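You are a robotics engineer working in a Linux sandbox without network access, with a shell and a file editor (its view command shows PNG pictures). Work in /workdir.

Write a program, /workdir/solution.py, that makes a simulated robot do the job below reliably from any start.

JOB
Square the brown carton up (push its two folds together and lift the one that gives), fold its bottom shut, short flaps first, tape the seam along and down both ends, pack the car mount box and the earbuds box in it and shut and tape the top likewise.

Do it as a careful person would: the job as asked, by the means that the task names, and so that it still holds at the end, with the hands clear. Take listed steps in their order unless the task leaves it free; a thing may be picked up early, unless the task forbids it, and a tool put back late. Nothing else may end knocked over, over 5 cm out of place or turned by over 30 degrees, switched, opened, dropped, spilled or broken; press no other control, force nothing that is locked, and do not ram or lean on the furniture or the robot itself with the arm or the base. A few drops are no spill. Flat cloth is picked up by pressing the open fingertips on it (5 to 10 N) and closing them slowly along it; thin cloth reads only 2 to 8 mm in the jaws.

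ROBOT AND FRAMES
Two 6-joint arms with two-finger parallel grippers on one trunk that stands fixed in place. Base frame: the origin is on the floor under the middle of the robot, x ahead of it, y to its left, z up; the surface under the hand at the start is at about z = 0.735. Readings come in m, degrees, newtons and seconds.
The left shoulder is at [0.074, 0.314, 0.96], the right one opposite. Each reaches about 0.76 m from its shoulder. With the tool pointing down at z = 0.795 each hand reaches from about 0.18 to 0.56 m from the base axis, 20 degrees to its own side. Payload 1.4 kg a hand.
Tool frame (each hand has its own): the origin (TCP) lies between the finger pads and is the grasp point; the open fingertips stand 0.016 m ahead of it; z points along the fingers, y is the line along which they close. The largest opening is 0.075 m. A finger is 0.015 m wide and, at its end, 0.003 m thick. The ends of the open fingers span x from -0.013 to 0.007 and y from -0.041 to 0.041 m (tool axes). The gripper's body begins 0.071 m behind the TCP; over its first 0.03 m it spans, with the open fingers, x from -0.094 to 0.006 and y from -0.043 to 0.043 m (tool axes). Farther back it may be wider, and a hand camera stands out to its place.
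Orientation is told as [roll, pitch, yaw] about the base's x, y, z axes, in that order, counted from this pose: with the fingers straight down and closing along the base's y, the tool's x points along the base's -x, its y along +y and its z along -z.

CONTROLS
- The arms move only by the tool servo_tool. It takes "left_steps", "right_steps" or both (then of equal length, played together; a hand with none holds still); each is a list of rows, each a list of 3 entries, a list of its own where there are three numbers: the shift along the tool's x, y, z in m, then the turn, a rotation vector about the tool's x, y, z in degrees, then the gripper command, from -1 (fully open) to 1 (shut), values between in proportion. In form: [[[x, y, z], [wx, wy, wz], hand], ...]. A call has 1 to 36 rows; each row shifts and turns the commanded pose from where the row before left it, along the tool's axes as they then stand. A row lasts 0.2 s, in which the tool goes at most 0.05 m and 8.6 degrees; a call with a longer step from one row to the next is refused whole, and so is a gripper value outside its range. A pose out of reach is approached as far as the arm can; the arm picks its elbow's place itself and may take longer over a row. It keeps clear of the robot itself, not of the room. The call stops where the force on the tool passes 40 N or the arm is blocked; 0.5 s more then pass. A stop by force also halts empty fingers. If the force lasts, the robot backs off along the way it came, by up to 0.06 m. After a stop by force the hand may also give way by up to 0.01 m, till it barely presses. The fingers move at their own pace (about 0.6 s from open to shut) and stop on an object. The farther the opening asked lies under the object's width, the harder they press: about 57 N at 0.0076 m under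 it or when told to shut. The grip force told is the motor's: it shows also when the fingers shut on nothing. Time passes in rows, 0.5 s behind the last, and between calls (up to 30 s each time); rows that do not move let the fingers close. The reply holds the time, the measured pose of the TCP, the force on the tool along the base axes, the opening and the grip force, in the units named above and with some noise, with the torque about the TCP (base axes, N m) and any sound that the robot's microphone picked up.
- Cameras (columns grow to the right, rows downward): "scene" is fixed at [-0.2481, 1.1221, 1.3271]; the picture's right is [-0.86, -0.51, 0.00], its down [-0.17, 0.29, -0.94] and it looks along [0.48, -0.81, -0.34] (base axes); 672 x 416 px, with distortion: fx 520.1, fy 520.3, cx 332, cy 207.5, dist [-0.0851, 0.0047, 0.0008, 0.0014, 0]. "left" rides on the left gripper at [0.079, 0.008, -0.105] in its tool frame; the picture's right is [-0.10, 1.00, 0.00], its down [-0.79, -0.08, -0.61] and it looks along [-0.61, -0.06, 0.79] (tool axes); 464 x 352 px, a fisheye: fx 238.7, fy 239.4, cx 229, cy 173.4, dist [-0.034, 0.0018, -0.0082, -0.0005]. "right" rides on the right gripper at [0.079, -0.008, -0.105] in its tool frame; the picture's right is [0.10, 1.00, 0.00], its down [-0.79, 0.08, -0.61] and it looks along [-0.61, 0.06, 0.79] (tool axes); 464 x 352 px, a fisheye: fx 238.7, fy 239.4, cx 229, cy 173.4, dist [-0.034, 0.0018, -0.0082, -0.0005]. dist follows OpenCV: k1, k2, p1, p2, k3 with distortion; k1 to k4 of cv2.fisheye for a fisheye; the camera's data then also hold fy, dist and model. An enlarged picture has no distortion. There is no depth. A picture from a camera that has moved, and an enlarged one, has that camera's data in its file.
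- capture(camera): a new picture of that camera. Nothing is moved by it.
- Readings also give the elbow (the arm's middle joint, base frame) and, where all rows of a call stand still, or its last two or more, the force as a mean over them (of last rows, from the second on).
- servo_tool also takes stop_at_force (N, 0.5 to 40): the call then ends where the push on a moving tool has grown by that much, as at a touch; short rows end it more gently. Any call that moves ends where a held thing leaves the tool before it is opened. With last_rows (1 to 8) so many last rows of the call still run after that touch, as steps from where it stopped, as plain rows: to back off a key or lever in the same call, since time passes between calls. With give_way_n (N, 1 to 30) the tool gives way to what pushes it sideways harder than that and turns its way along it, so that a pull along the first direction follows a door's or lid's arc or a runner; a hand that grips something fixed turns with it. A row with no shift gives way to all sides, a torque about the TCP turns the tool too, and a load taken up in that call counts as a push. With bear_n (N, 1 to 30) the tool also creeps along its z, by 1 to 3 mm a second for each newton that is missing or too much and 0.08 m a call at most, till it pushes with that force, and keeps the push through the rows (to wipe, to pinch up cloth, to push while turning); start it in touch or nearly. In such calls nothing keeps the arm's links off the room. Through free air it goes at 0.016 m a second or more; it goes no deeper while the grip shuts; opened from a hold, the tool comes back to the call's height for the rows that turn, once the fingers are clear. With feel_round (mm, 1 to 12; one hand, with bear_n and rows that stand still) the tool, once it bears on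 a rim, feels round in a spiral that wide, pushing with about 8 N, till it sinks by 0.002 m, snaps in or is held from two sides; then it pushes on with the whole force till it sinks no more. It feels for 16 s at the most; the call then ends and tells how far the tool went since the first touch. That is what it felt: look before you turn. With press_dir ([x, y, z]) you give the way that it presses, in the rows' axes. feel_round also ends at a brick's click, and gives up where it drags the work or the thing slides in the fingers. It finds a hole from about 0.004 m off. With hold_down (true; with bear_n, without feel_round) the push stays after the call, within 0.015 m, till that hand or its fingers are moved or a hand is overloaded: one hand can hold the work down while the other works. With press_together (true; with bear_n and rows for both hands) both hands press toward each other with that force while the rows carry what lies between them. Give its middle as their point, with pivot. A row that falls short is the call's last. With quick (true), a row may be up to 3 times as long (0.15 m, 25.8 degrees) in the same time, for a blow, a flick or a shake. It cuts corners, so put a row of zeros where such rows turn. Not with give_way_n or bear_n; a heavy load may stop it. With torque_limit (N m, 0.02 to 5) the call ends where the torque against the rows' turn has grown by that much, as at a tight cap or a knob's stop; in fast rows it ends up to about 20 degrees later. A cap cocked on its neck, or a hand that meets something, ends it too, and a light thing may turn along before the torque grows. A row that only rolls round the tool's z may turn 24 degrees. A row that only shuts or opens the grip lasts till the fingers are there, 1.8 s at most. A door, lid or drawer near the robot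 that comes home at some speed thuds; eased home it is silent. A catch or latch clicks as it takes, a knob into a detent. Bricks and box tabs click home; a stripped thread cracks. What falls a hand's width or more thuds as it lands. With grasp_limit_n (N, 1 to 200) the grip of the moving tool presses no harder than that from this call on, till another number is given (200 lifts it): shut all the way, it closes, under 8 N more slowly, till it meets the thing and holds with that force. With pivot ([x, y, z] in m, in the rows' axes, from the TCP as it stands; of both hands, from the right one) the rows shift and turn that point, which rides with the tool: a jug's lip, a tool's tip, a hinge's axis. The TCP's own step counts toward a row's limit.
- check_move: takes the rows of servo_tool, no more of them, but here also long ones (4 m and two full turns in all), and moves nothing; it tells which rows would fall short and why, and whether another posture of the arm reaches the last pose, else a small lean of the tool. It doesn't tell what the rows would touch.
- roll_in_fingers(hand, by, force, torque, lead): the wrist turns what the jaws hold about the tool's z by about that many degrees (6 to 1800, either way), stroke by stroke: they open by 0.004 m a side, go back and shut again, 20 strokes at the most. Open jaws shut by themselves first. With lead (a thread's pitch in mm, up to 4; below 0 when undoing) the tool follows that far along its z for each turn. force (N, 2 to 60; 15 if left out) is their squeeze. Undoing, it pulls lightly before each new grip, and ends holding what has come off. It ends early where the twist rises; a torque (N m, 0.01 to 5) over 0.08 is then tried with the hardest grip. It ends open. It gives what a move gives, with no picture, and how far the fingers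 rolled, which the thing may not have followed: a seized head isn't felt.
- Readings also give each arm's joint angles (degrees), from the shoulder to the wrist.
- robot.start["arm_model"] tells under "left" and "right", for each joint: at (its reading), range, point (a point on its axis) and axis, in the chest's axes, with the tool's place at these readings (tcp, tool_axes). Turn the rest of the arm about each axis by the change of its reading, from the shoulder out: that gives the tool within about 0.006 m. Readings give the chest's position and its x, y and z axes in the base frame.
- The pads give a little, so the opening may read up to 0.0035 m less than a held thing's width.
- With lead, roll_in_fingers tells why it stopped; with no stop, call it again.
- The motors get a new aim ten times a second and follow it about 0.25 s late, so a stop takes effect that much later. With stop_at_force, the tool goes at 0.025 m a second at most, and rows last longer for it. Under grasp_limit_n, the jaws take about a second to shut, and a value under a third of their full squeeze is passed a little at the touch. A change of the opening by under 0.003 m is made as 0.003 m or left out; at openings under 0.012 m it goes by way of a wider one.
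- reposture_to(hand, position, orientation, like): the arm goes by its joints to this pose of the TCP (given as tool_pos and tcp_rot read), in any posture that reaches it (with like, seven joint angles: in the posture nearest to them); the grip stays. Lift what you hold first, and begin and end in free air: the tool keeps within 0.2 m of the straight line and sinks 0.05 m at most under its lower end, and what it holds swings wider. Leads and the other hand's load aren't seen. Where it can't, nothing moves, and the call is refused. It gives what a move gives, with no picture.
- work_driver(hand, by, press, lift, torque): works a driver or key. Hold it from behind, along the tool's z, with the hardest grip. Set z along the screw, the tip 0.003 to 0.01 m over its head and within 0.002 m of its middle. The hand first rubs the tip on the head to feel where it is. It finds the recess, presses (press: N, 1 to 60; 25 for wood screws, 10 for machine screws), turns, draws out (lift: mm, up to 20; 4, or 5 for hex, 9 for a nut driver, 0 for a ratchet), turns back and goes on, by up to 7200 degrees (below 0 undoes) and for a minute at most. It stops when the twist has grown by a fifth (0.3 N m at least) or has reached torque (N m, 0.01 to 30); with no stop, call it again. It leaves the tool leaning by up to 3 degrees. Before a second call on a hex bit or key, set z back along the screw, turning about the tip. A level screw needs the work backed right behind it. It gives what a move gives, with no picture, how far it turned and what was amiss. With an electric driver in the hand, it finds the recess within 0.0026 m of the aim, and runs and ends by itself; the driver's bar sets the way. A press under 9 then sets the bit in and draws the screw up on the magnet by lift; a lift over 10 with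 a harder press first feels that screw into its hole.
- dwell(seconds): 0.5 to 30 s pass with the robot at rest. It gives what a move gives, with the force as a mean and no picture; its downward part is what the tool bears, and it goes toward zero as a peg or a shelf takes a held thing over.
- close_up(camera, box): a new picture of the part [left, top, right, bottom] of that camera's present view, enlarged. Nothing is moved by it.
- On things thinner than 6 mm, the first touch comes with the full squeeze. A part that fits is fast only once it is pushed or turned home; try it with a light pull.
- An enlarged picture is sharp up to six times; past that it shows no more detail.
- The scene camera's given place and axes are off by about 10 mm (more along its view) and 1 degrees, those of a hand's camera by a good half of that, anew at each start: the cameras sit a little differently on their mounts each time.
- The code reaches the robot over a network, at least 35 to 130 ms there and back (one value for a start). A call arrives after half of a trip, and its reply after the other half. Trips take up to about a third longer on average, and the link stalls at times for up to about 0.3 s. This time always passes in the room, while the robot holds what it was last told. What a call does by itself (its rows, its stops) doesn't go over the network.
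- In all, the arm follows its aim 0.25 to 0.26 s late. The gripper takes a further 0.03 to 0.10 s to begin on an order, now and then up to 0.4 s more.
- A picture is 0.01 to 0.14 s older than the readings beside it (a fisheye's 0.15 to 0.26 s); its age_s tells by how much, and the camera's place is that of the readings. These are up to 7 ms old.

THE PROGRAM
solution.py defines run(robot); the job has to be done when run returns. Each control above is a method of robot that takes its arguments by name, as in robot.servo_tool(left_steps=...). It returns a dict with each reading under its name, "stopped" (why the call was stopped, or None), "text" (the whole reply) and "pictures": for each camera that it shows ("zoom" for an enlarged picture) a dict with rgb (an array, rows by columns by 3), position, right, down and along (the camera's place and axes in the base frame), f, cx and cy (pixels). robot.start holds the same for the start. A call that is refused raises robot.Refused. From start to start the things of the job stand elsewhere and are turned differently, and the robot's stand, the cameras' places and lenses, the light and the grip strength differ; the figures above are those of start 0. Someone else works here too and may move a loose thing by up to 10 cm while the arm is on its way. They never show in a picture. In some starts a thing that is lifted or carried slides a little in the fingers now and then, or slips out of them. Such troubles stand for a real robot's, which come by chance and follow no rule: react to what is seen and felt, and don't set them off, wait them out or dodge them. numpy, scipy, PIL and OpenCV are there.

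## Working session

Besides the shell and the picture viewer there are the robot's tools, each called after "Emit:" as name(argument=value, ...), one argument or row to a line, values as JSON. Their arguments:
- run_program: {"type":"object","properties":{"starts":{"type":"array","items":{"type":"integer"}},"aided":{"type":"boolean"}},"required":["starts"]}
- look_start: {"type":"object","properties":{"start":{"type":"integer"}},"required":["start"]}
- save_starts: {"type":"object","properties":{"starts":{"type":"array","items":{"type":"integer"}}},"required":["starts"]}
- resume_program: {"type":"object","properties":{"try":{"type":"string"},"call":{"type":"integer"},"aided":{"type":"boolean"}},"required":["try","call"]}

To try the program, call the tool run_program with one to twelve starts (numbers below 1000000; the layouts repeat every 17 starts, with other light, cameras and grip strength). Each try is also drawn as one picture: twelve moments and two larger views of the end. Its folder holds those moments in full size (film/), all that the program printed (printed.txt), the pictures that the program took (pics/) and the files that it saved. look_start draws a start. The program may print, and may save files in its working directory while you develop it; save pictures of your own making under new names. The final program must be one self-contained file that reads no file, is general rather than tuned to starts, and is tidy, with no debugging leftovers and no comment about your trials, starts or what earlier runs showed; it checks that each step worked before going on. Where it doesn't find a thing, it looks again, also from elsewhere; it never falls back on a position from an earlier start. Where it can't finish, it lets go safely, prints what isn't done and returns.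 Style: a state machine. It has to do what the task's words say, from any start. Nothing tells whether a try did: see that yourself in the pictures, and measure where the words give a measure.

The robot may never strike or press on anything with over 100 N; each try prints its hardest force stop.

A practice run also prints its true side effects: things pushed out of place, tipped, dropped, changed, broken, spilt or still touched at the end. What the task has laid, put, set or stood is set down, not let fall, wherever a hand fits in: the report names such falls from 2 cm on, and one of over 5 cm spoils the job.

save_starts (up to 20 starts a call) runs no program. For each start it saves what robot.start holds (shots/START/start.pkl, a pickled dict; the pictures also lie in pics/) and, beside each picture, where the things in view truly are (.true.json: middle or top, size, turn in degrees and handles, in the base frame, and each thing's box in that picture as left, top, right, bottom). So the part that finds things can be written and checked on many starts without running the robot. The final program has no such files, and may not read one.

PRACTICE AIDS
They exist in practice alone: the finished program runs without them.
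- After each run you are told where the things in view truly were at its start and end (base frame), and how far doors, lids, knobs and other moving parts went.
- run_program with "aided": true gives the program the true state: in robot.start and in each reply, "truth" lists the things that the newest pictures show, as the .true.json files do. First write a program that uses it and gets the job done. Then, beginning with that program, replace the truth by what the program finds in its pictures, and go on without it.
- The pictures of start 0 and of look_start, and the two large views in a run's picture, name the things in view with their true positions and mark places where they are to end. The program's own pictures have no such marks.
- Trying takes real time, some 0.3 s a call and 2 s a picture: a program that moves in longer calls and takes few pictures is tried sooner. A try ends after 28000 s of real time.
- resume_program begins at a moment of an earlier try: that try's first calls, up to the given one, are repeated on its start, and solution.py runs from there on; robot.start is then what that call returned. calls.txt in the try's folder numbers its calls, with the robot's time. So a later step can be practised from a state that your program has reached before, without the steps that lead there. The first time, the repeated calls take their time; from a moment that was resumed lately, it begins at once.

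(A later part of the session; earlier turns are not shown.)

Emit:
run_program(
  starts=[21,31,20,34,23,24,26,27,28,30,33],
  aided=true,
)

```text
start 21: the program ran to its end; ended at 107 s after 69 calls; force stops 0; side effects: none; picture: runs/097_start21/film.png
truly, at the start (base frame, m): brown carton middle [0.335, -0.168, 0.743], turned -101.0 degrees; car mount box middle [0.334, 0.076, 0.765], turned -123.0 degrees; brown carton inside top [0.291, -0.16, 0.819], turned -101.0 degrees; earbuds box middle [0.406, 0.219, 0.757], turned 39.0 degrees; brown carton left wall middle [0.341, -0.134, 0.749], turned to 2.0 degrees (shut 90.0, open 0.0); brown carton left bottom flap middle [0.258, -0.118, 0.749], turned to 0.0 degrees (shut 90.0, open 0.0); brown carton front bottom flap middle [0.247, -0.152, 0.743], turned to 0.0 degrees (shut 90.0, open 0.0); packing board middle [0.393, -0.18, 0.738], turned -89.0 degrees; brown carton left top flap middle [0.425, -0.149, 0.749], turned to 0.0 degrees (shut 90.0, open 0.0); brown carton front top flap middle [0.422, -0.185, 0.743], turned to 0.0 degrees (shut 90.0, open 0.0); brown carton back wall middle [0.307, -0.316, 0.752], turned to 178.0 degrees (shut 90.0, open 0.0); brown carton back bottom flap middle [0.22, -0.299, 0.752], turned to 0.0 degrees (shut 90.0, open 0.0); brown carton back top flap middle [0.394, -0.332, 0.752], turned to 0.0 degrees (shut 90.0, open 0.0); red tape gun middle [0.391, -0.531, 0.77], turned 11.0 degrees
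truly, at the end (base frame, m): brown carton middle [0.427, -0.065, 0.743], turned -90.0 degrees; car mount box middle [0.26, 0.202, 0.765], turned -29.0 degrees; brown carton inside top [0.382, -0.065, 0.819], turned -90.0 degrees; earbuds box middle [0.406, 0.219, 0.757], turned 39.0 degrees; brown carton left wall middle [0.426, 0.035, 0.819], turned to 80.8 degrees (shut 90.0, open 0.0); brown carton left bottom flap middle [0.341, 0.035, 0.819], turned to 0.0 degrees (shut 90.0, open 0.0); brown carton back wall middle [0.427, -0.088, 0.895], turned to 99.2 degrees (shut 90.0, open 0.0); brown carton left top flap middle [0.511, 0.035, 0.819], turned to 1.3 degrees (shut 90.0, open 0.0); brown carton right wall middle [0.428, -0.188, 0.818], turned to 80.8 degrees (shut 90.0, open 0.0); brown carton back bottom flap middle [0.338, -0.089, 0.895], turned to 0.0 degrees (shut 90.0, open 0.0); brown carton back top flap middle [0.516, -0.088, 0.895], turned to 0.0 degrees (shut 90.0, open 0.0); brown carton right bottom flap middle [0.343, -0.189, 0.818], turned to 0.0 degrees (shut 90.0, open 0.0); brown carton right top flap middle [0.513, -0.188, 0.818], turned to -0.0 degrees (shut 90.0, open 0.0); packing board middle [0.393, -0.18, 0.738], turned -89.0 degrees; brown carton front bottom flap middle [0.338, -0.065, 0.743], turned to 0.8 degrees (shut 90.0, open 0.0); brown carton front top flap middle [0.516, -0.064, 0.743], turned to 0.4 degrees (shut 90.0, open 0.0)
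truly, parts that move: brown carton left wall turns from 90 (shut) to 0 (open) degrees: 2 at the start, 2 to 127.7 on the way, 80.8 at the end; brown carton left bottom flap turns from 90 (shut) to 0 (open) degrees: 0 at the start, 0 to 0 on the way, 0 at the end; brown carton front bottom flap turns from 90 (shut) to 0 (open) degrees: 0 at the start, 0 to 0.8 on the way, 0.8 at the end; brown carton left top flap turns from 90 (shut) to 0 (open) degrees: 0 at the start, 0 to 2.1 on the way, 1.3 at the end; brown carton front top flap turns from 90 (shut) to 0 (open) degrees: 0 at the start, 0 to 0.5 on the way, 0.4 at the end; brown carton back wall turns from 90 (shut) to 0 (open) degrees: 178 at the start, 52.3 to 178 on the way, 99.2 at the end; brown carton back bottom flap turns from 90 (shut) to 0 (open) degrees: 0 at the start, 0 to 0 on the way, 0 at the end; brown carton back top flap turns from 90 (shut) to 0 (open) degrees: 0 at the start, 0 to 0 on the way, 0 at the end

start 31: the program ran to its end; ended at 182 s after 118 calls; force stops 1, the hardest at 40 N; side effects: none; picture: runs/097_start31/film.png
truly, at the start (base frame, m): brown carton middle [0.368, -0.108, 0.743], turned -85.0 degrees; car mount box middle [0.334, 0.151, 0.765], turned -102.0 degrees; brown carton inside top [0.323, -0.112, 0.819], turned -85.0 degrees; earbuds box middle [0.474, 0.082, 0.757], turned 105.0 degrees; brown carton front bottom flap middle [0.279, -0.115, 0.743], turned to 0.0 degrees (shut 90.0, open 0.0); brown carton left bottom flap middle [0.28, -0.08, 0.749], turned to 0.0 degrees (shut 90.0, open 0.0); brown carton back bottom flap middle [0.292, -0.265, 0.752], turned to 0.0 degrees (shut 90.0, open 0.0); brown carton left wall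 middle [0.365, -0.073, 0.749], turned to 2.0 degrees (shut 90.0, open 0.0); brown carton back wall middle [0.38, -0.257, 0.752], turned to 178.0 degrees (shut 90.0, open 0.0); packing board middle [0.435, -0.246, 0.738], turned -91.0 degrees; brown carton front top flap middle [0.456, -0.1, 0.743], turned to 0.0 degrees (shut 90.0, open 0.0); brown carton left top flap middle [0.449, -0.066, 0.749], turned to 0.0 degrees (shut 90.0, open 0.0); brown carton back top flap middle [0.469, -0.25, 0.752], turned to 0.0 degrees (shut 90.0, open 0.0); short pink lead middle [0.469, 0.538, 0.737]; short blue lead middle [0.469, 0.623, 0.737]; narrow pink plug middle [0.552, 0.519, 0.739], turned -90.0 degrees
truly, at the end (base frame, m): brown carton middle [0.432, -0.026, 0.743], turned -92.0 degrees; car mount box middle [0.35, 0.288, 0.759], turned -89.0 degrees; brown carton inside top [0.387, -0.024, 0.819], turned -92.0 degrees; earbuds box middle [0.491, 0.287, 0.751], turned 90.0 degrees; brown carton left wall middle [0.435, 0.069, 0.818], turned to 76.8 degrees (shut 90.0, open 0.0); brown carton left bottom flap middle [0.35, 0.072, 0.818], turned to 0.0 degrees (shut 90.0, open 0.0); brown carton back wall middle [0.43, -0.06, 0.893], turned to 103.2 degrees (shut 90.0, open 0.0); brown carton left top flap middle [0.52, 0.064, 0.818], turned to 1.4 degrees (shut 90.0, open 0.0); brown carton right wall middle [0.427, -0.155, 0.817], turned to 76.8 degrees (shut 90.0, open 0.0); brown carton back bottom flap middle [0.342, -0.057, 0.893], turned to 0.0 degrees (shut 90.0, open 0.0); brown carton back top flap middle [0.519, -0.064, 0.893], turned to 0.0 degrees (shut 90.0, open 0.0); brown carton right bottom flap middle [0.342, -0.152, 0.817], turned to -0.0 degrees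 (shut 90.0, open 0.0); brown carton right top flap middle [0.512, -0.158, 0.817], turned to -0.0 degrees (shut 90.0, open 0.0); packing board middle [0.435, -0.246, 0.738], turned -91.0 degrees; brown carton front bottom flap middle [0.343, -0.023, 0.743], turned to 0.8 degrees (shut 90.0, open 0.0); brown carton front top flap middle [0.52, -0.029, 0.743], turned to 0.0 degrees (shut 90.0, open 0.0)
truly, parts that move: brown carton front bottom flap turns from 90 (shut) to 0 (open) degrees: 0 at the start, 0 to 0.8 on the way, 0.8 at the end; brown carton left bottom flap turns from 90 (shut) to 0 (open) degrees: 0 at the start, 0 to 0 on the way, 0 at the end; brown carton back bottom flap turns from 90 (shut) to 0 (open) degrees: 0 at the start, 0 to 0 on the way, 0 at the end; brown carton left wall turns from 90 (shut) to 0 (open) degrees: 2 at the start, 2 to 126.1 on the way, 76.8 at the end; brown carton back wall turns from 90 (shut) to 0 (open) degrees: 178 at the start, 53.9 to 178 on the way, 103.2 at the end; brown carton front top flap turns from 90 (shut) to 0 (open) degrees: 0 at the start, 0 to 0.1 on the way, 0 at the end; brown carton left top flap turns from 90 (shut) to 0 (open) degrees: 0 at the start, 0 to 1.7 on the way, 1.4 at the end; brown carton back top flap turns from 90 (shut) to 0 (open) degrees: 0 at the start, 0 to 0 on the way, 0 at the end

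start 20: the program ran to its end; ended at 136 s after 93 calls; force stops 0; side effects: none; picture: runs/097_start20/film.png
truly, at the start (base frame, m): brown carton middle [0.328, -0.148, 0.743], turned -90.0 degrees; car mount box middle [0.257, 0.044, 0.765], turned -131.0 degrees; brown carton inside top [0.284, -0.148, 0.819], turned -90.0 degrees; earbuds box middle [0.46, 0.151, 0.757], turned 121.0 degrees; brown carton back wall middle [0.329, -0.298, 0.752], turned to 178.0 degrees (shut 90.0, open 0.0); packing board middle [0.378, -0.223, 0.738], turned -90.0 degrees; brown carton left wall middle [0.328, -0.113, 0.749], turned to 2.0 degrees (shut 90.0, open 0.0); brown carton back top flap middle [0.417, -0.297, 0.752], turned to 0.0 degrees (shut 90.0, open 0.0); brown carton front top flap middle [0.417, -0.148, 0.743], turned to 0.0 degrees (shut 90.0, open 0.0); brown carton back bottom flap middle [0.24, -0.298, 0.752], turned to 0.0 degrees (shut 90.0, open 0.0); brown carton front bottom flap middle [0.24, -0.148, 0.743], turned to 0.0 degrees (shut 90.0, open 0.0); brown carton left top flap middle [0.413, -0.112, 0.749], turned to 0.0 degrees (shut 90.0, open 0.0); brown carton left bottom flap middle [0.243, -0.113, 0.749], turned to 0.0 degrees (shut 90.0, open 0.0); short pink lead middle [0.419, 0.588, 0.737]; narrow pink plug middle [0.502, 0.569, 0.739], turned -90.0 degrees; short blue lead middle [0.419, 0.673, 0.737]
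truly, at the end (base frame, m): brown carton middle [0.433, -0.061, 0.743], turned -91.0 degrees; car mount box middle [0.313, 0.224, 0.765], turned -90.0 degrees; brown carton inside top [0.389, -0.06, 0.819], turned -91.0 degrees; earbuds box middle [0.461, 0.221, 0.757], turned 90.0 degrees; brown carton left wall middle [0.435, 0.035, 0.819], turned to 78.4 degrees (shut 90.0, open 0.0); brown carton left bottom flap middle [0.351, 0.037, 0.819], turned to 0.0 degrees (shut 90.0, open 0.0); brown carton back wall middle [0.433, -0.091, 0.893], turned to 101.6 degrees (shut 90.0, open 0.0); brown carton left top flap middle [0.52, 0.033, 0.819], turned to 0.2 degrees (shut 90.0, open 0.0); brown carton right wall middle [0.43, -0.188, 0.818], turned to 78.4 degrees (shut 90.0, open 0.0); brown carton back bottom flap middle [0.344, -0.089, 0.893], turned to 0.0 degrees (shut 90.0, open 0.0); brown carton back top flap middle [0.521, -0.093, 0.893], turned to 0.0 degrees (shut 90.0, open 0.0); brown carton right bottom flap middle [0.345, -0.186, 0.818], turned to 0.1 degrees (shut 90.0, open 0.0); brown carton right top flap middle [0.515, -0.19, 0.818], turned to 0.1 degrees (shut 90.0, open 0.0); packing board middle [0.379, -0.223, 0.738], turned -90.0 degrees; brown carton front bottom flap middle [0.344, -0.059, 0.743], turned to 0.2 degrees (shut 90.0, open 0.0); brown carton front top flap middle [0.522, -0.063, 0.743], turned to 0.1 degrees (shut 90.0, open 0.0)
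truly, parts that move: brown carton back wall turns from 90 (shut) to 0 (open) degrees: 178 at the start, 53.8 to 178 on the way, 101.6 at the end; brown carton left wall turns from 90 (shut) to 0 (open) degrees: 2 at the start, 2 to 126.2 on the way, 78.4 at the end; brown carton back top flap turns from 90 (shut) to 0 (open) degrees: 0 at the start, 0 to 0 on the way, 0 at the end; brown carton front top flap turns from 90 (shut) to 0 (open) degrees: 0 at the start, 0 to 0.2 on the way, 0.1 at the end; brown carton back bottom flap turns from 90 (shut) to 0 (open) degrees: 0 at the start, 0 to 0 on the way, 0 at the end; brown carton front bottom flap turns from 90 (shut) to 0 (open) degrees: 0 at the start, 0 to 0.2 on the way, 0.2 at the end; brown carton left top flap turns from 90 (shut) to 0 (open) degrees: 0 at the start, -0.2 to 0.2 on the way, 0.2 at the end; brown carton left bottom flap turns from 90 (shut) to 0 (open) degrees: 0 at the start, 0 to 0 on the way, 0 at the end

start 34: the program ran to its end; ended at 133 s after 86 calls; force stops 0; side effects: none; picture: runs/097_start34/film.png
truly, at the start (base frame, m): brown carton middle [0.435, -0.01, 0.743], turned -90.0 degrees; car mount box middle [0.335, 0.272, 0.765], turned -138.0 degrees; brown carton inside top [0.39, -0.01, 0.819], turned -90.0 degrees; earbuds box middle [0.555, 0.281, 0.757], turned 176.0 degrees; red tape gun middle [0.479, -0.436, 0.77], turned 10.0 degrees; brown carton right bottom flap middle [0.35, -0.196, 0.745], turned to -0.0 degrees (shut 90.0, open 0.0); brown carton back bottom flap middle [0.346, -0.16, 0.752], turned to 0.0 degrees (shut 90.0, open 0.0); short pink lead middle [0.519, 0.688, 0.737]; brown carton back wall middle [0.435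, -0.16, 0.752], turned to 178.0 degrees (shut 90.0, open 0.0); short blue lead middle [0.519, 0.773, 0.737]; narrow pink plug middle [0.602, 0.669, 0.739], turned -90.0 degrees; brown carton back top flap middle [0.524, -0.16, 0.752], turned to 0.0 degrees (shut 90.0, open 0.0); wide pink plug middle [0.601, 0.709, 0.739], turned -90.0 degrees; short white lead middle [0.519, 0.858, 0.737]; packing board middle [0.485, -0.085, 0.738], turned -90.0 degrees
truly, at the end (base frame, m): brown carton middle [0.44, 0.017, 0.743], turned -92.0 degrees; car mount box middle [0.332, 0.278, 0.765], turned -90.0 degrees; brown carton inside top [0.395, 0.019, 0.819], turned -92.0 degrees; earbuds box middle [0.555, 0.281, 0.757], turned 176.0 degrees; brown carton left wall middle [0.443, 0.113, 0.818], turned to 77.5 degrees (shut 90.0, open 0.0); brown carton left bottom flap middle [0.359, 0.116, 0.818], turned to 0.0 degrees (shut 90.0, open 0.0); brown carton back wall middle [0.438, -0.015, 0.893], turned to 102.5 degrees (shut 90.0, open 0.0); brown carton left top flap middle [0.528, 0.109, 0.818], turned to 0.4 degrees (shut 90.0, open 0.0); brown carton right wall middle [0.434, -0.111, 0.818], turned to 77.5 degrees (shut 90.0, open 0.0); brown carton back bottom flap middle [0.349, -0.011, 0.893], turned to 0.0 degrees (shut 90.0, open 0.0); brown carton back top flap middle [0.527, -0.018, 0.893], turned to -0.0 degrees (shut 90.0, open 0.0); brown carton right bottom flap middle [0.349, -0.107, 0.817], turned to 0.1 degrees (shut 90.0, open 0.0); brown carton right top flap middle [0.519, -0.114, 0.817], turned to 0.1 degrees (shut 90.0, open 0.0); brown carton front bottom flap middle [0.351, 0.021, 0.743], turned to 0.1 degrees (shut 90.0, open 0.0); packing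 board middle [0.485, -0.085, 0.738], turned -90.0 degrees; brown carton front top flap middle [0.528, 0.014, 0.743], turned to 0.2 degrees (shut 90.0, open 0.0)
truly, parts that move: brown carton right bottom flap turns from 90 (shut) to 0 (open) degrees: -0 at the start, -0 to 0.1 on the way, 0.1 at the end; brown carton back bottom flap turns from 90 (shut) to 0 (open) degrees: 0 at the start, 0 to 0 on the way, 0 at the end; brown carton back wall turns from 90 (shut) to 0 (open) degrees: 178 at the start, 53.4 to 178 on the way, 102.5 at the end; brown carton back top flap turns from 90 (shut) to 0 (open) degrees: 0 at the start, 0 to 0 on the way, -0 at the end; brown carton front top flap turns from 90 (shut) to 0 (open) degrees: 0 at the start, 0 to 0.2 on the way, 0.2 at the end; brown carton left top flap turns from 90 (shut) to 0 (open) degrees: 0 at the start, 0 to 0.4 on the way, 0.4 at the end; brown carton left wall turns from 90 (shut) to 0 (open) degrees: 2 at the start, 2 to 126.6 on the way, 77.5 at the end; brown carton front bottom flap turns from 90 (shut) to 0 (open) degrees: 0 at the start, 0 to 0.1 on the way, 0.1 at the end

start 23: the program ran to its end; ended at 127 s after 86 calls; force stops 0; side effects: none; picture: runs/097_start23/film.png
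truly, at the start (base frame, m): brown carton middle [0.494, -0.051, 0.743], turned -91.0 degrees; car mount box middle [0.302, 0.129, 0.765], turned 174.0 degrees; brown carton inside top [0.45, -0.05, 0.819], turned -91.0 degrees; earbuds box middle [0.431, 0.185, 0.757], turned 5.0 degrees; brown carton back bottom flap middle [0.402, -0.199, 0.752], turned to 0.0 degrees (shut 90.0, open 0.0); brown carton front bottom flap middle [0.405, -0.049, 0.743], turned to 0.0 degrees (shut 90.0, open 0.0); brown carton left bottom flap middle [0.41, -0.014, 0.749], turned to 0.0 degrees (shut 90.0, open 0.0); packing board middle [0.485, -0.13, 0.738], turned -90.0 degrees; brown carton back wall middle [0.491, -0.201, 0.752], turned to 178.0 degrees (shut 90.0, open 0.0); brown carton left wall middle [0.495, -0.016, 0.749], turned to 2.0 degrees (shut 90.0, open 0.0); brown carton back top flap middle [0.58, -0.203, 0.752], turned to 0.0 degrees (shut 90.0, open 0.0); brown carton front top flap middle [0.583, -0.053, 0.743], turned to 0.0 degrees (shut 90.0, open 0.0); brown carton left top flap middle [0.58, -0.018, 0.749], turned to 0.0 degrees (shut 90.0, open 0.0); short pink lead middle [0.518, 0.689, 0.737]; red tape gun middle [0.479, -0.481, 0.77], turned 10.0 degrees
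truly, at the end (base frame, m): brown carton middle [0.455, -0.03, 0.743], turned -90.0 degrees; car mount box middle [0.294, 0.247, 0.765], turned -179.0 degrees; brown carton inside top [0.41, -0.03, 0.819], turned -90.0 degrees; earbuds box middle [0.439, 0.224, 0.757], turned 90.0 degrees; brown carton left wall middle [0.456, 0.066, 0.819], turned to 78.2 degrees (shut 90.0, open 0.0); brown carton left bottom flap middle [0.371, 0.067, 0.818], turned to 0.2 degrees (shut 90.0, open 0.0); brown carton back wall middle [0.455, -0.061, 0.893], turned to 101.8 degrees (shut 90.0, open 0.0); brown carton left top flap middle [0.541, 0.065, 0.818], turned to 1.1 degrees (shut 90.0, open 0.0); brown carton right wall middle [0.454, -0.157, 0.818], turned to 78.2 degrees (shut 90.0, open 0.0); brown carton back bottom flap middle [0.366, -0.06, 0.893], turned to 0.0 degrees (shut 90.0, open 0.0); brown carton right bottom flap middle [0.369, -0.156, 0.818], turned to 0.1 degrees (shut 90.0, open 0.0); brown carton back top flap middle [0.543, -0.061, 0.893], turned to -0.0 degrees (shut 90.0, open 0.0); brown carton right top flap middle [0.539, -0.158, 0.818], turned to 0.0 degrees (shut 90.0, open 0.0); brown carton front bottom flap middle [0.366, -0.029, 0.743], turned to 0.5 degrees (shut 90.0, open 0.0); packing board middle [0.485, -0.13, 0.738], turned -90.0 degrees; brown carton front top flap middle [0.544, -0.031, 0.743], turned to 0.1 degrees (shut 90.0, open 0.0)
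truly, parts that move: brown carton back bottom flap turns from 90 (shut) to 0 (open) degrees: 0 at the start, 0 to 0 on the way, 0 at the end; brown carton front bottom flap turns from 90 (shut) to 0 (open) degrees: 0 at the start, 0 to 0.5 on the way, 0.5 at the end; brown carton left bottom flap turns from 90 (shut) to 0 (open) degrees: 0 at the start, 0 to 0.3 on the way, 0.2 at the end; brown carton back wall turns from 90 (shut) to 0 (open) degrees: 178 at the start, 52.8 to 178 on the way, 101.8 at the end; brown carton left wall turns from 90 (shut) to 0 (open) degrees: 2 at the start, 2 to 127.2 on the way, 78.2 at the end; brown carton back top flap turns from 90 (shut) to 0 (open) degrees: 0 at the start, 0 to 0 on the way, -0 at the end; brown carton front top flap turns from 90 (shut) to 0 (open) degrees: 0 at the start, 0 to 0.1 on the way, 0.1 at the end; brown carton left top flap turns from 90 (shut) to 0 (open) degrees: 0 at the start, 0 to 3.2 on the way, 1.1 at the end

start 24: the program ran to its end; ended at 109 s after 69 calls; force stops 0; side effects: none; picture: runs/097_start24/film.png
truly, at the start (base frame, m): car mount box middle [0.583, 0.193, 0.765], turned 132.0 degrees; brown carton inside top [0.441, -0.017, 0.819], turned -90.0 degrees; earbuds box middle [0.436, 0.303, 0.757], turned 115.0 degrees; brown carton back bottom flap middle [0.398, -0.167, 0.752], turned to 0.0 degrees (shut 90.0, open 0.0); brown carton front bottom flap middle [0.397, -0.017, 0.743], turned to 0.0 degrees (shut 90.0, open 0.0); brown carton left bottom flap middle [0.401, 0.018, 0.749], turned to 0.0 degrees (shut 90.0, open 0.0); brown carton back wall middle [0.487, -0.167, 0.752], turned to 178.0 degrees (shut 90.0, open 0.0);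 brown carton left wall middle [0.486, 0.018, 0.749], turned to 2.0 degrees (shut 90.0, open 0.0); packing board middle [0.536, -0.091, 0.738], turned -90.0 degrees; brown carton back top flap middle [0.576, -0.166, 0.752], turned to 0.0 degrees (shut 90.0, open 0.0); brown carton front top flap middle [0.575, -0.016, 0.743], turned to 0.0 degrees (shut 90.0, open 0.0); brown carton left top flap middle [0.571, 0.019, 0.749], turned to 0.0 degrees (shut 90.0, open 0.0); red tape gun middle [0.533, -0.442, 0.77], turned 10.0 degrees
truly, at the end (base frame, m): brown carton middle [0.462, 0.0, 0.743], turned -90.0 degrees; car mount box middle [0.482, 0.439, 0.759], turned 90.0 degrees; brown carton inside top [0.417, 0.0, 0.819], turned -90.0 degrees; earbuds box middle [0.436, 0.303, 0.757], turned 115.0 degrees; brown carton left wall middle [0.462, 0.102, 0.819], turned to 82.2 degrees (shut 90.0, open 0.0); brown carton left bottom flap middle [0.377, 0.102, 0.819], turned to 0.0 degrees (shut 90.0, open 0.0); brown carton left top flap middle [0.547, 0.101, 0.819], turned to 1.3 degrees (shut 90.0, open 0.0); brown carton back wall middle [0.462, -0.02, 0.895], turned to 97.8 degrees (shut 90.0, open 0.0); brown carton right wall middle [0.462, -0.122, 0.819], turned to 82.2 degrees (shut 90.0, open 0.0); brown carton back bottom flap middle [0.373, -0.02, 0.895], turned to 0.0 degrees (shut 90.0, open 0.0); brown carton back top flap middle [0.551, -0.02, 0.895], turned to 0.0 degrees (shut 90.0, open 0.0); brown carton right bottom flap middle [0.377, -0.122, 0.819], turned to 0.1 degrees (shut 90.0, open 0.0); brown carton right top flap middle [0.547, -0.122, 0.819], turned to 0.0 degrees (shut 90.0, open 0.0); brown carton front bottom flap middle [0.373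, 0.0, 0.743], turned to 0.3 degrees (shut 90.0, open 0.0); packing board middle [0.536, -0.091, 0.738], turned -90.0 degrees; brown carton front top flap middle [0.551, 0.0, 0.743], turned to 0.1 degrees (shut 90.0, open 0.0)
truly, parts that move: brown carton back bottom flap turns from 90 (shut) to 0 (open) degrees: 0 at the start, 0 to 0 on the way, 0 at the end; brown carton front bottom flap turns from 90 (shut) to 0 (open) degrees: 0 at the start, 0 to 0.3 on the way, 0.3 at the end; brown carton left bottom flap turns from 90 (shut) to 0 (open) degrees: 0 at the start, 0 to 0 on the way, 0 at the end; brown carton back wall turns from 90 (shut) to 0 (open) degrees: 178 at the start, 51.3 to 178 on the way, 97.8 at the end; brown carton left wall turns from 90 (shut) to 0 (open) degrees: 2 at the start, 2 to 128.7 on the way, 82.2 at the end; brown carton back top flap turns from 90 (shut) to 0 (open) degrees: 0 at the start, 0 to 0 on the way, 0 at the end; brown carton front top flap turns from 90 (shut) to 0 (open) degrees: 0 at the start, 0 to 0.1 on the way, 0.1 at the end; brown carton left top flap turns from 90 (shut) to 0 (open) degrees: 0 at the start, 0 to 2.1 on the way, 1.3 at the end

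start 26: the program ran to its end; ended at 113 s after 70 calls; force stops 0; side effects: none; picture: runs/097_start26/film.png
truly, at the start (base frame, m): brown carton middle [0.363, -0.016, 0.743], turned -76.0 degrees; car mount box middle [0.369, 0.296, 0.765], turned 50.0 degrees; brown carton inside top [0.32, -0.027, 0.819], turned -76.0 degrees; earbuds box middle [0.487, 0.193, 0.757], turned -43.0 degrees; brown carton left bottom flap middle [0.272, -0.003, 0.749], turned to 0.0 degrees (shut 90.0, open 0.0); brown carton front bottom flap middle [0.277, -0.038, 0.743], turned to 0.0 degrees (shut 90.0, open 0.0); brown carton left wall middle [0.354, 0.018, 0.749], turned to 2.0 degrees (shut 90.0, open 0.0); brown carton back bottom flap middle [0.314, -0.184, 0.752], turned to 0.0 degrees (shut 90.0, open 0.0); brown carton back wall middle [0.4, -0.161, 0.752], turned to 178.0 degrees (shut 90.0, open 0.0); brown carton left top flap middle [0.436, 0.039, 0.749], turned to 0.0 degrees (shut 90.0, open 0.0); packing board middle [0.432, -0.097, 0.738], turned -90.0 degrees; brown carton front top flap middle [0.449, 0.006, 0.743], turned to 0.0 degrees (shut 90.0, open 0.0); brown carton back top flap middle [0.486, -0.139, 0.752], turned to 0.0 degrees (shut 90.0, open 0.0); short pink lead middle [0.468, 0.688, 0.737]; short blue lead middle [0.468, 0.773, 0.737]; narrow pink plug middle [0.552, 0.669, 0.739], turned -90.0 degrees
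truly, at the end (base frame, m): brown carton middle [0.43, -0.009, 0.743], turned -90.0 degrees; car mount box middle [0.369, 0.296, 0.765], turned 50.0 degrees; brown carton inside top [0.386, -0.009, 0.819], turned -90.0 degrees; earbuds box middle [0.505, 0.254, 0.757], turned -91.0 degrees; brown carton left wall middle [0.43, 0.087, 0.818], turned to 77.2 degrees (shut 90.0, open 0.0); brown carton left bottom flap middle [0.345, 0.086, 0.818], turned to 0.0 degrees (shut 90.0, open 0.0); brown carton back wall middle [0.43, -0.042, 0.893], turned to 102.8 degrees (shut 90.0, open 0.0); brown carton left top flap middle [0.515, 0.086, 0.818], turned to 1.2 degrees (shut 90.0, open 0.0); brown carton right wall middle [0.431, -0.137, 0.817], turned to 77.2 degrees (shut 90.0, open 0.0); brown carton back bottom flap middle [0.342, -0.042, 0.893], turned to 0.0 degrees (shut 90.0, open 0.0); brown carton back top flap middle [0.519, -0.041, 0.893], turned to -0.0 degrees (shut 90.0, open 0.0); brown carton right bottom flap middle [0.346, -0.137, 0.817], turned to 0.1 degrees (shut 90.0, open 0.0); brown carton right top flap middle [0.516, -0.137, 0.817], turned to 0.0 degrees (shut 90.0, open 0.0); packing board middle [0.432, -0.097, 0.738], turned -90.0 degrees; brown carton front bottom flap middle [0.341, -0.009, 0.743], turned to 0.4 degrees (shut 90.0, open 0.0); brown carton front top flap middle [0.519, -0.008, 0.743], turned to 0.4 degrees (shut 90.0, open 0.0)
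truly, parts that move: brown carton left bottom flap turns from 90 (shut) to 0 (open) degrees: 0 at the start, 0 to 0 on the way, 0 at the end; brown carton front bottom flap turns from 90 (shut) to 0 (open) degrees: 0 at the start, 0 to 0.4 on the way, 0.4 at the end; brown carton left wall turns from 90 (shut) to 0 (open) degrees: 2 at the start, 2 to 126.5 on the way, 77.2 at the end; brown carton back bottom flap turns from 90 (shut) to 0 (open) degrees: 0 at the start, 0 to 0 on the way, 0 at the end; brown carton back wall turns from 90 (shut) to 0 (open) degrees: 178 at the start, 53.5 to 178 on the way, 102.8 at the end; brown carton left top flap turns from 90 (shut) to 0 (open) degrees: 0 at the start, 0 to 3 on the way, 1.2 at the end; brown carton front top flap turns from 90 (shut) to 0 (open) degrees: 0 at the start, 0 to 0.4 on the way, 0.4 at the end; brown carton back top flap turns from 90 (shut) to 0 (open) degrees: 0 at the start, 0 to 0 on the way, -0 at the end

start 27: the program ran to its end; ended at 155 s after 96 calls; force stops 0; side effects: none; picture: runs/097_start27/film.png
truly, at the start (base frame, m): brown carton middle [0.321, -0.188, 0.743], turned -11.0 degrees; car mount box middle [0.289, 0.134, 0.765], turned -74.0 degrees; brown carton inside top [0.312, -0.231, 0.819], turned -11.0 degrees; earbuds box middle [0.412, 0.028, 0.757], turned -9.0 degrees; brown carton left bottom flap middle [0.27, -0.264, 0.749], turned to 0.0 degrees (shut 90.0, open 0.0); brown carton front bottom flap middle [0.304, -0.275, 0.743], turned to 0.0 degrees (shut 90.0, open 0.0); packing board middle [0.381, -0.247, 0.738], turned -90.0 degrees; brown carton left wall middle [0.286, -0.181, 0.749], turned to 2.0 degrees (shut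 90.0, open 0.0); brown carton back bottom flap middle [0.451, -0.303, 0.752], turned to 0.0 degrees (shut 90.0, open 0.0); short pink lead middle [0.419, 0.538, 0.737]; brown carton back wall middle [0.468, -0.216, 0.752], turned to 178.0 degrees (shut 90.0, open 0.0); brown carton left top flap middle [0.302, -0.098, 0.749], turned to 0.0 degrees (shut 90.0, open 0.0); brown carton front top flap middle [0.337, -0.1, 0.743], turned to 0.0 degrees (shut 90.0, open 0.0); narrow pink plug middle [0.502, 0.519, 0.739], turned -90.0 degrees; brown carton back top flap middle [0.485, -0.129, 0.752], turned to 0.0 degrees (shut 90.0, open 0.0); short blue lead middle [0.419, 0.623, 0.737]
truly, at the end (base frame, m): brown carton middle [0.425, -0.05, 0.743], turned -93.0 degrees; car mount box middle [0.301, 0.287, 0.759], turned -90.0 degrees; brown carton inside top [0.38, -0.048, 0.819], turned -93.0 degrees; earbuds box middle [0.41, 0.278, 0.751], turned 91.0 degrees; brown carton left wall middle [0.43, 0.055, 0.82], turned to 84.9 degrees (shut 90.0, open 0.0); brown carton left bottom flap middle [0.345, 0.059, 0.82], turned to 0.0 degrees (shut 90.0, open 0.0); brown carton left top flap middle [0.515, 0.05, 0.819], turned to 1.3 degrees (shut 90.0, open 0.0); brown carton back wall middle [0.424, -0.063, 0.896], turned to 95.1 degrees (shut 90.0, open 0.0); brown carton right wall middle [0.419, -0.168, 0.819], turned to 84.9 degrees (shut 90.0, open 0.0); brown carton back top flap middle [0.513, -0.068, 0.896], turned to 0.0 degrees (shut 90.0, open 0.0); brown carton back bottom flap middle [0.335, -0.059, 0.896], turned to 0.4 degrees (shut 90.0, open 0.0); brown carton right top flap middle [0.504, -0.173, 0.819], turned to 0.1 degrees (shut 90.0, open 0.0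); brown carton right bottom flap middle [0.334, -0.164, 0.819], turned to 0.0 degrees (shut 90.0, open 0.0); packing board middle [0.381, -0.246, 0.738], turned -90.0 degrees; brown carton front bottom flap middle [0.336, -0.046, 0.743], turned to 0.2 degrees (shut 90.0, open 0.0); brown carton front top flap middle [0.513, -0.055, 0.743], turned to 0.1 degrees (shut 90.0, open 0.0)
truly, parts that move: brown carton left bottom flap turns from 90 (shut) to 0 (open) degrees: 0 at the start, 0 to 0 on the way, 0 at the end; brown carton front bottom flap turns from 90 (shut) to 0 (open) degrees: 0 at the start, 0 to 0.2 on the way, 0.2 at the end; brown carton left wall turns from 90 (shut) to 0 (open) degrees: 2 at the start, 2 to 130.5 on the way, 84.9 at the end; brown carton back bottom flap turns from 90 (shut) to 0 (open) degrees: 0 at the start, 0 to 0.6 on the way, 0.4 at the end; brown carton back wall turns from 90 (shut) to 0 (open) degrees: 178 at the start, 49.5 to 178 on the way, 95.1 at the end; brown carton left top flap turns from 90 (shut) to 0 (open) degrees: 0 at the start, 0 to 1.7 on the way, 1.3 at the end; brown carton front top flap turns from 90 (shut) to 0 (open) degrees: 0 at the start, 0 to 0.1 on the way, 0.1 at the end; brown carton back top flap turns from 90 (shut) to 0 (open) degrees: 0 at the start, 0 to 0 on the way, 0 at the end

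start 28: the program ran to its end; ended at 131 s after 87 calls; force stops 0; side effects: none; picture: runs/097_start28/film.png
truly, at the start (base frame, m): brown carton middle [0.402, 0.007, 0.743], turned -86.0 degrees; car mount box middle [0.302, 0.176, 0.765], turned -105.0 degrees; brown carton inside top [0.357, 0.003, 0.819], turned -86.0 degrees; earbuds box middle [0.517, 0.202, 0.757], turned -61.0 degrees; brown carton back bottom flap middle [0.324, -0.149, 0.752], turned to 0.0 degrees (shut 90.0, open 0.0); brown carton front bottom flap middle [0.313, 0.0, 0.743], turned to 0.0 degrees (shut 90.0, open 0.0); brown carton left bottom flap middle [0.315, 0.035, 0.749], turned to 0.0 degrees (shut 90.0, open 0.0); brown carton back wall middle [0.413, -0.143, 0.752], turned to 178.0 degrees (shut 90.0, open 0.0); brown carton left wall middle [0.399, 0.042, 0.749], turned to 2.0 degrees (shut 90.0, open 0.0); packing board middle [0.435, -0.145, 0.738], turned -90.0 degrees; brown carton back top flap middle [0.502, -0.136, 0.752], turned to 0.0 degrees (shut 90.0, open 0.0); brown carton front top flap middle [0.491, 0.013, 0.743], turned to 0.0 degrees (shut 90.0, open 0.0); brown carton left top flap middle [0.484, 0.048, 0.749], turned to 0.0 degrees (shut 90.0, open 0.0); short pink lead middle [0.469, 0.638, 0.737]; short blue lead middle [0.469, 0.723, 0.737]; narrow pink plug middle [0.552, 0.619, 0.739], turned -90.0 degrees
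truly, at the end (base frame, m): brown carton middle [0.44, -0.022, 0.743], turned -89.0 degrees; car mount box middle [0.308, 0.213, 0.765], turned -60.0 degrees; brown carton inside top [0.395, -0.023, 0.819], turned -89.0 degrees; earbuds box middle [0.51, 0.229, 0.757], turned -92.0 degrees; brown carton left wall middle [0.438, 0.08, 0.819], turned to 82.7 degrees (shut 90.0, open 0.0); brown carton left bottom flap middle [0.353, 0.078, 0.819], turned to 0.0 degrees (shut 90.0, open 0.0); brown carton back wall middle [0.44, -0.041, 0.895], turned to 97.3 degrees (shut 90.0, open 0.0); brown carton left top flap middle [0.522, 0.081, 0.819], turned to 1.1 degrees (shut 90.0, open 0.0); brown carton right wall middle [0.442, -0.144, 0.819], turned to 82.7 degrees (shut 90.0, open 0.0); brown carton back bottom flap middle [0.351, -0.043, 0.895], turned to 0.0 degrees (shut 90.0, open 0.0); brown carton back top flap middle [0.529, -0.039, 0.895], turned to -0.3 degrees (shut 90.0, open 0.0); brown carton right bottom flap middle [0.357, -0.145, 0.819], turned to 0.1 degrees (shut 90.0, open 0.0); brown carton right top flap middle [0.527, -0.142, 0.819], turned to 0.0 degrees (shut 90.0, open 0.0); packing board middle [0.435, -0.145, 0.738], turned -90.0 degrees; brown carton front bottom flap middle [0.351, -0.024, 0.743], turned to 1.1 degrees (shut 90.0, open 0.0); brown carton front top flap middle [0.528, -0.02, 0.743], turned to 0.1 degrees (shut 90.0, open 0.0)
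truly, parts that move: brown carton back bottom flap turns from 90 (shut) to 0 (open) degrees: 0 at the start, 0 to 0 on the way, 0 at the end; brown carton front bottom flap turns from 90 (shut) to 0 (open) degrees: 0 at the start, 0 to 1.2 on the way, 1.1 at the end; brown carton left bottom flap turns from 90 (shut) to 0 (open) degrees: 0 at the start, 0 to 0 on the way, 0 at the end; brown carton back wall turns from 90 (shut) to 0 (open) degrees: 178 at the start, 48 to 178 on the way, 97.3 at the end; brown carton left wall turns from 90 (shut) to 0 (open) degrees: 2 at the start, 2 to 132 on the way, 82.7 at the end; brown carton back top flap turns from 90 (shut) to 0 (open) degrees: 0 at the start, -0.3 to 0 on the way, -0.3 at the end; brown carton front top flap turns from 90 (shut) to 0 (open) degrees: 0 at the start, 0 to 0.1 on the way, 0.1 at the end; brown carton left top flap turns from 90 (shut) to 0 (open) degrees: 0 at the start, 0 to 3.1 on the way, 1.1 at the end

start 30: the program ran to its end; ended at 132 s after 85 calls; force stops 0; side effects: none; picture: runs/097_start30/film.png
truly, at the start (base frame, m): brown carton middle [0.487, -0.161, 0.743], turned -89.0 degrees; car mount box middle [0.374, 0.132, 0.765], turned -52.0 degrees; brown carton inside top [0.443, -0.162, 0.819], turned -89.0 degrees; earbuds box middle [0.58, 0.041, 0.757], turned -157.0 degrees; brown carton back bottom flap middle [0.4, -0.312, 0.752], turned to 0.0 degrees (shut 90.0, open 0.0); brown carton front bottom flap middle [0.399, -0.162, 0.743], turned to 0.0 degrees (shut 90.0, open 0.0); brown carton left bottom flap middle [0.402, -0.127, 0.749], turned to 0.0 degrees (shut 90.0, open 0.0); brown carton back wall middle [0.489, -0.311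, 0.752], turned to 178.0 degrees (shut 90.0, open 0.0); brown carton left wall middle [0.487, -0.126, 0.749], turned to 2.0 degrees (shut 90.0, open 0.0); packing board middle [0.538, -0.236, 0.738], turned -89.0 degrees; brown carton back top flap middle [0.578, -0.31, 0.752], turned to 0.0 degrees (shut 90.0, open 0.0); brown carton front top flap middle [0.576, -0.16, 0.743], turned to 0.0 degrees (shut 90.0, open 0.0); brown carton left top flap middle [0.572, -0.125, 0.749], turned to 0.0 degrees (shut 90.0, open 0.0)
truly, at the end (base frame, m): brown carton middle [0.452, -0.057, 0.743], turned -90.0 degrees; car mount box middle [0.472, 0.22, 0.765], turned -91.0 degrees; brown carton inside top [0.407, -0.058, 0.819], turned -90.0 degrees; earbuds box middle [0.367, 0.301, 0.751], turned -90.0 degrees; brown carton left wall middle [0.452, 0.046, 0.819], turned to 83.6 degrees (shut 90.0, open 0.0); brown carton left bottom flap middle [0.367, 0.046, 0.819], turned to 0.0 degrees (shut 90.0, open 0.0); brown carton left top flap middle [0.536, 0.046, 0.819], turned to 1.2 degrees (shut 90.0, open 0.0); brown carton back wall middle [0.452, -0.074, 0.896], turned to 96.4 degrees (shut 90.0, open 0.0); brown carton right wall middle [0.452, -0.178, 0.819], turned to 83.6 degrees (shut 90.0, open 0.0); brown carton back bottom flap middle [0.363, -0.074, 0.896], turned to 0.0 degrees (shut 90.0, open 0.0); brown carton right bottom flap middle [0.367, -0.178, 0.819], turned to 0.1 degrees (shut 90.0, open 0.0); brown carton back top flap middle [0.541, -0.074, 0.896], turned to -0.3 degrees (shut 90.0, open 0.0); brown carton right top flap middle [0.537, -0.177, 0.819], turned to 0.0 degrees (shut 90.0, open 0.0); packing board middle [0.538, -0.236, 0.738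], turned -89.0 degrees; brown carton front bottom flap middle [0.363, -0.058, 0.743], turned to 0.5 degrees (shut 90.0, open 0.0); brown carton front top flap middle [0.541, -0.057, 0.743], turned to 0.1 degrees (shut 90.0, open 0.0)
truly, parts that move: brown carton back bottom flap turns from 90 (shut) to 0 (open) degrees: 0 at the start, 0 to 0 on the way, 0 at the end; brown carton front bottom flap turns from 90 (shut) to 0 (open) degrees: 0 at the start, 0 to 0.5 on the way, 0.5 at the end; brown carton left bottom flap turns from 90 (shut) to 0 (open) degrees: 0 at the start, 0 to 0 on the way, 0 at the end; brown carton back wall turns from 90 (shut) to 0 (open) degrees: 178 at the start, 50.3 to 178 on the way, 96.4 at the end; brown carton left wall turns from 90 (shut) to 0 (open) degrees: 2 at the start, 2 to 129.7 on the way, 83.6 at the end; brown carton back top flap turns from 90 (shut) to 0 (open) degrees: 0 at the start, -0.3 to 0 on the way, -0.3 at the end; brown carton front top flap turns from 90 (shut) to 0 (open) degrees: 0 at the start, 0 to 0.1 on the way, 0.1 at the end; brown carton left top flap turns from 90 (shut) to 0 (open) degrees: 0 at the start, 0 to 3.5 on the way, 1.2 at the end

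start 33: the program ran to its end; ended at 129 s after 85 calls; force stops 0; side effects: none; picture: runs/097_start33/film.png
truly, at the start (base frame, m): brown carton middle [0.378, -0.057, 0.743], turned -30.0 degrees; car mount box middle [0.293, 0.186, 0.765], turned 4.0 degrees; brown carton inside top [0.356, -0.095, 0.819], turned -30.0 degrees; earbuds box middle [0.478, 0.186, 0.757], turned -22.0 degrees; brown carton front bottom flap middle [0.334, -0.134, 0.743], turned to 0.0 degrees (shut 90.0, open 0.0); brown carton left bottom flap middle [0.305, -0.113, 0.749], turned to 0.0 degrees (shut 90.0, open 0.0); packing board middle [0.425, -0.178, 0.738], turned -90.0 degrees; brown carton back bottom flap middle [0.464, -0.208, 0.752], turned to 0.0 degrees (shut 90.0, open 0.0); brown carton left wall middle [0.347, -0.039, 0.749], turned to 2.0 degrees (shut 90.0, open 0.0); brown carton back wall middle [0.508, -0.13, 0.752], turned to 178.0 degrees (shut 90.0, open 0.0); short pink lead middle [0.469, 0.638, 0.737]; brown carton left top flap middle [0.389, 0.035, 0.749], turned to 0.0 degrees (shut 90.0, open 0.0); brown carton front top flap middle [0.421, 0.021, 0.743], turned to 0.0 degrees (shut 90.0, open 0.0); brown carton back top flap middle [0.552, -0.053, 0.752], turned to 0.0 degrees (shut 90.0, open 0.0); short blue lead middle [0.469, 0.723, 0.737]; brown carton right top flap middle [0.58, -0.074, 0.745], turned to -0.0 degrees (shut 90.0, open 0.0)
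truly, at the end (base frame, m): brown carton middle [0.449, -0.049, 0.743], turned -93.0 degrees; car mount box middle [0.292, 0.212, 0.765], turned 121.0 degrees; brown carton inside top [0.405, -0.046, 0.819], turned -93.0 degrees; earbuds box middle [0.475, 0.222, 0.757], turned -89.0 degrees; brown carton left wall middle [0.455, 0.049, 0.819], turned to 79.4 degrees (shut 90.0, open 0.0); brown carton left bottom flap middle [0.371, 0.054, 0.819], turned to 0.0 degrees (shut 90.0, open 0.0); brown carton back wall middle [0.448, -0.076, 0.894], turned to 100.6 degrees (shut 90.0, open 0.0); brown carton left top flap middle [0.54, 0.043, 0.819], turned to 1.3 degrees (shut 90.0, open 0.0); brown carton right wall middle [0.442, -0.174, 0.818], turned to 79.4 degrees (shut 90.0, open 0.0); brown carton back bottom flap middle [0.359, -0.071, 0.894], turned to 0.4 degrees (shut 90.0, open 0.0); brown carton back top flap middle [0.536, -0.082, 0.894], turned to 0.0 degrees (shut 90.0, open 0.0); brown carton right bottom flap middle [0.357, -0.169, 0.818], turned to 0.0 degrees (shut 90.0, open 0.0); brown carton right top flap middle [0.527, -0.179, 0.818], turned to 0.0 degrees (shut 90.0, open 0.0); packing board middle [0.425, -0.178, 0.738], turned -90.0 degrees; brown carton front bottom flap middle [0.361, -0.044, 0.743], turned to 0.7 degrees (shut 90.0, open 0.0); brown carton front top flap middle [0.538, -0.054, 0.743], turned to 0.1 degrees (shut 90.0, open 0.0)
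truly, parts that move: brown carton front bottom flap turns from 90 (shut) to 0 (open) degrees: 0 at the start, 0 to 0.7 on the way, 0.7 at the end; brown carton left bottom flap turns from 90 (shut) to 0 (open) degrees: 0 at the start, 0 to 0 on the way, 0 at the end; brown carton back bottom flap turns from 90 (shut) to 0 (open) degrees: 0 at the start, 0 to 0.6 on the way, 0.4 at the end; brown carton left wall turns from 90 (shut) to 0 (open) degrees: 2 at the start, 2 to 127.2 on the way, 79.4 at the end; brown carton back wall turns from 90 (shut) to 0 (open) degrees: 178 at the start, 52.8 to 178 on the way, 100.6 at the end; brown carton left top flap turns from 90 (shut) to 0 (open) degrees: 0 at the start, 0 to 2.5 on the way, 1.3 at the end; brown carton front top flap turns from 90 (shut) to 0 (open) degrees: 0 at the start, -0.1 to 0.1 on the way, 0.1 at the end; brown carton back top flap turns from 90 (shut) to 0 (open) degrees: 0 at the start, 0 to 0 on the way, 0 at the end
```

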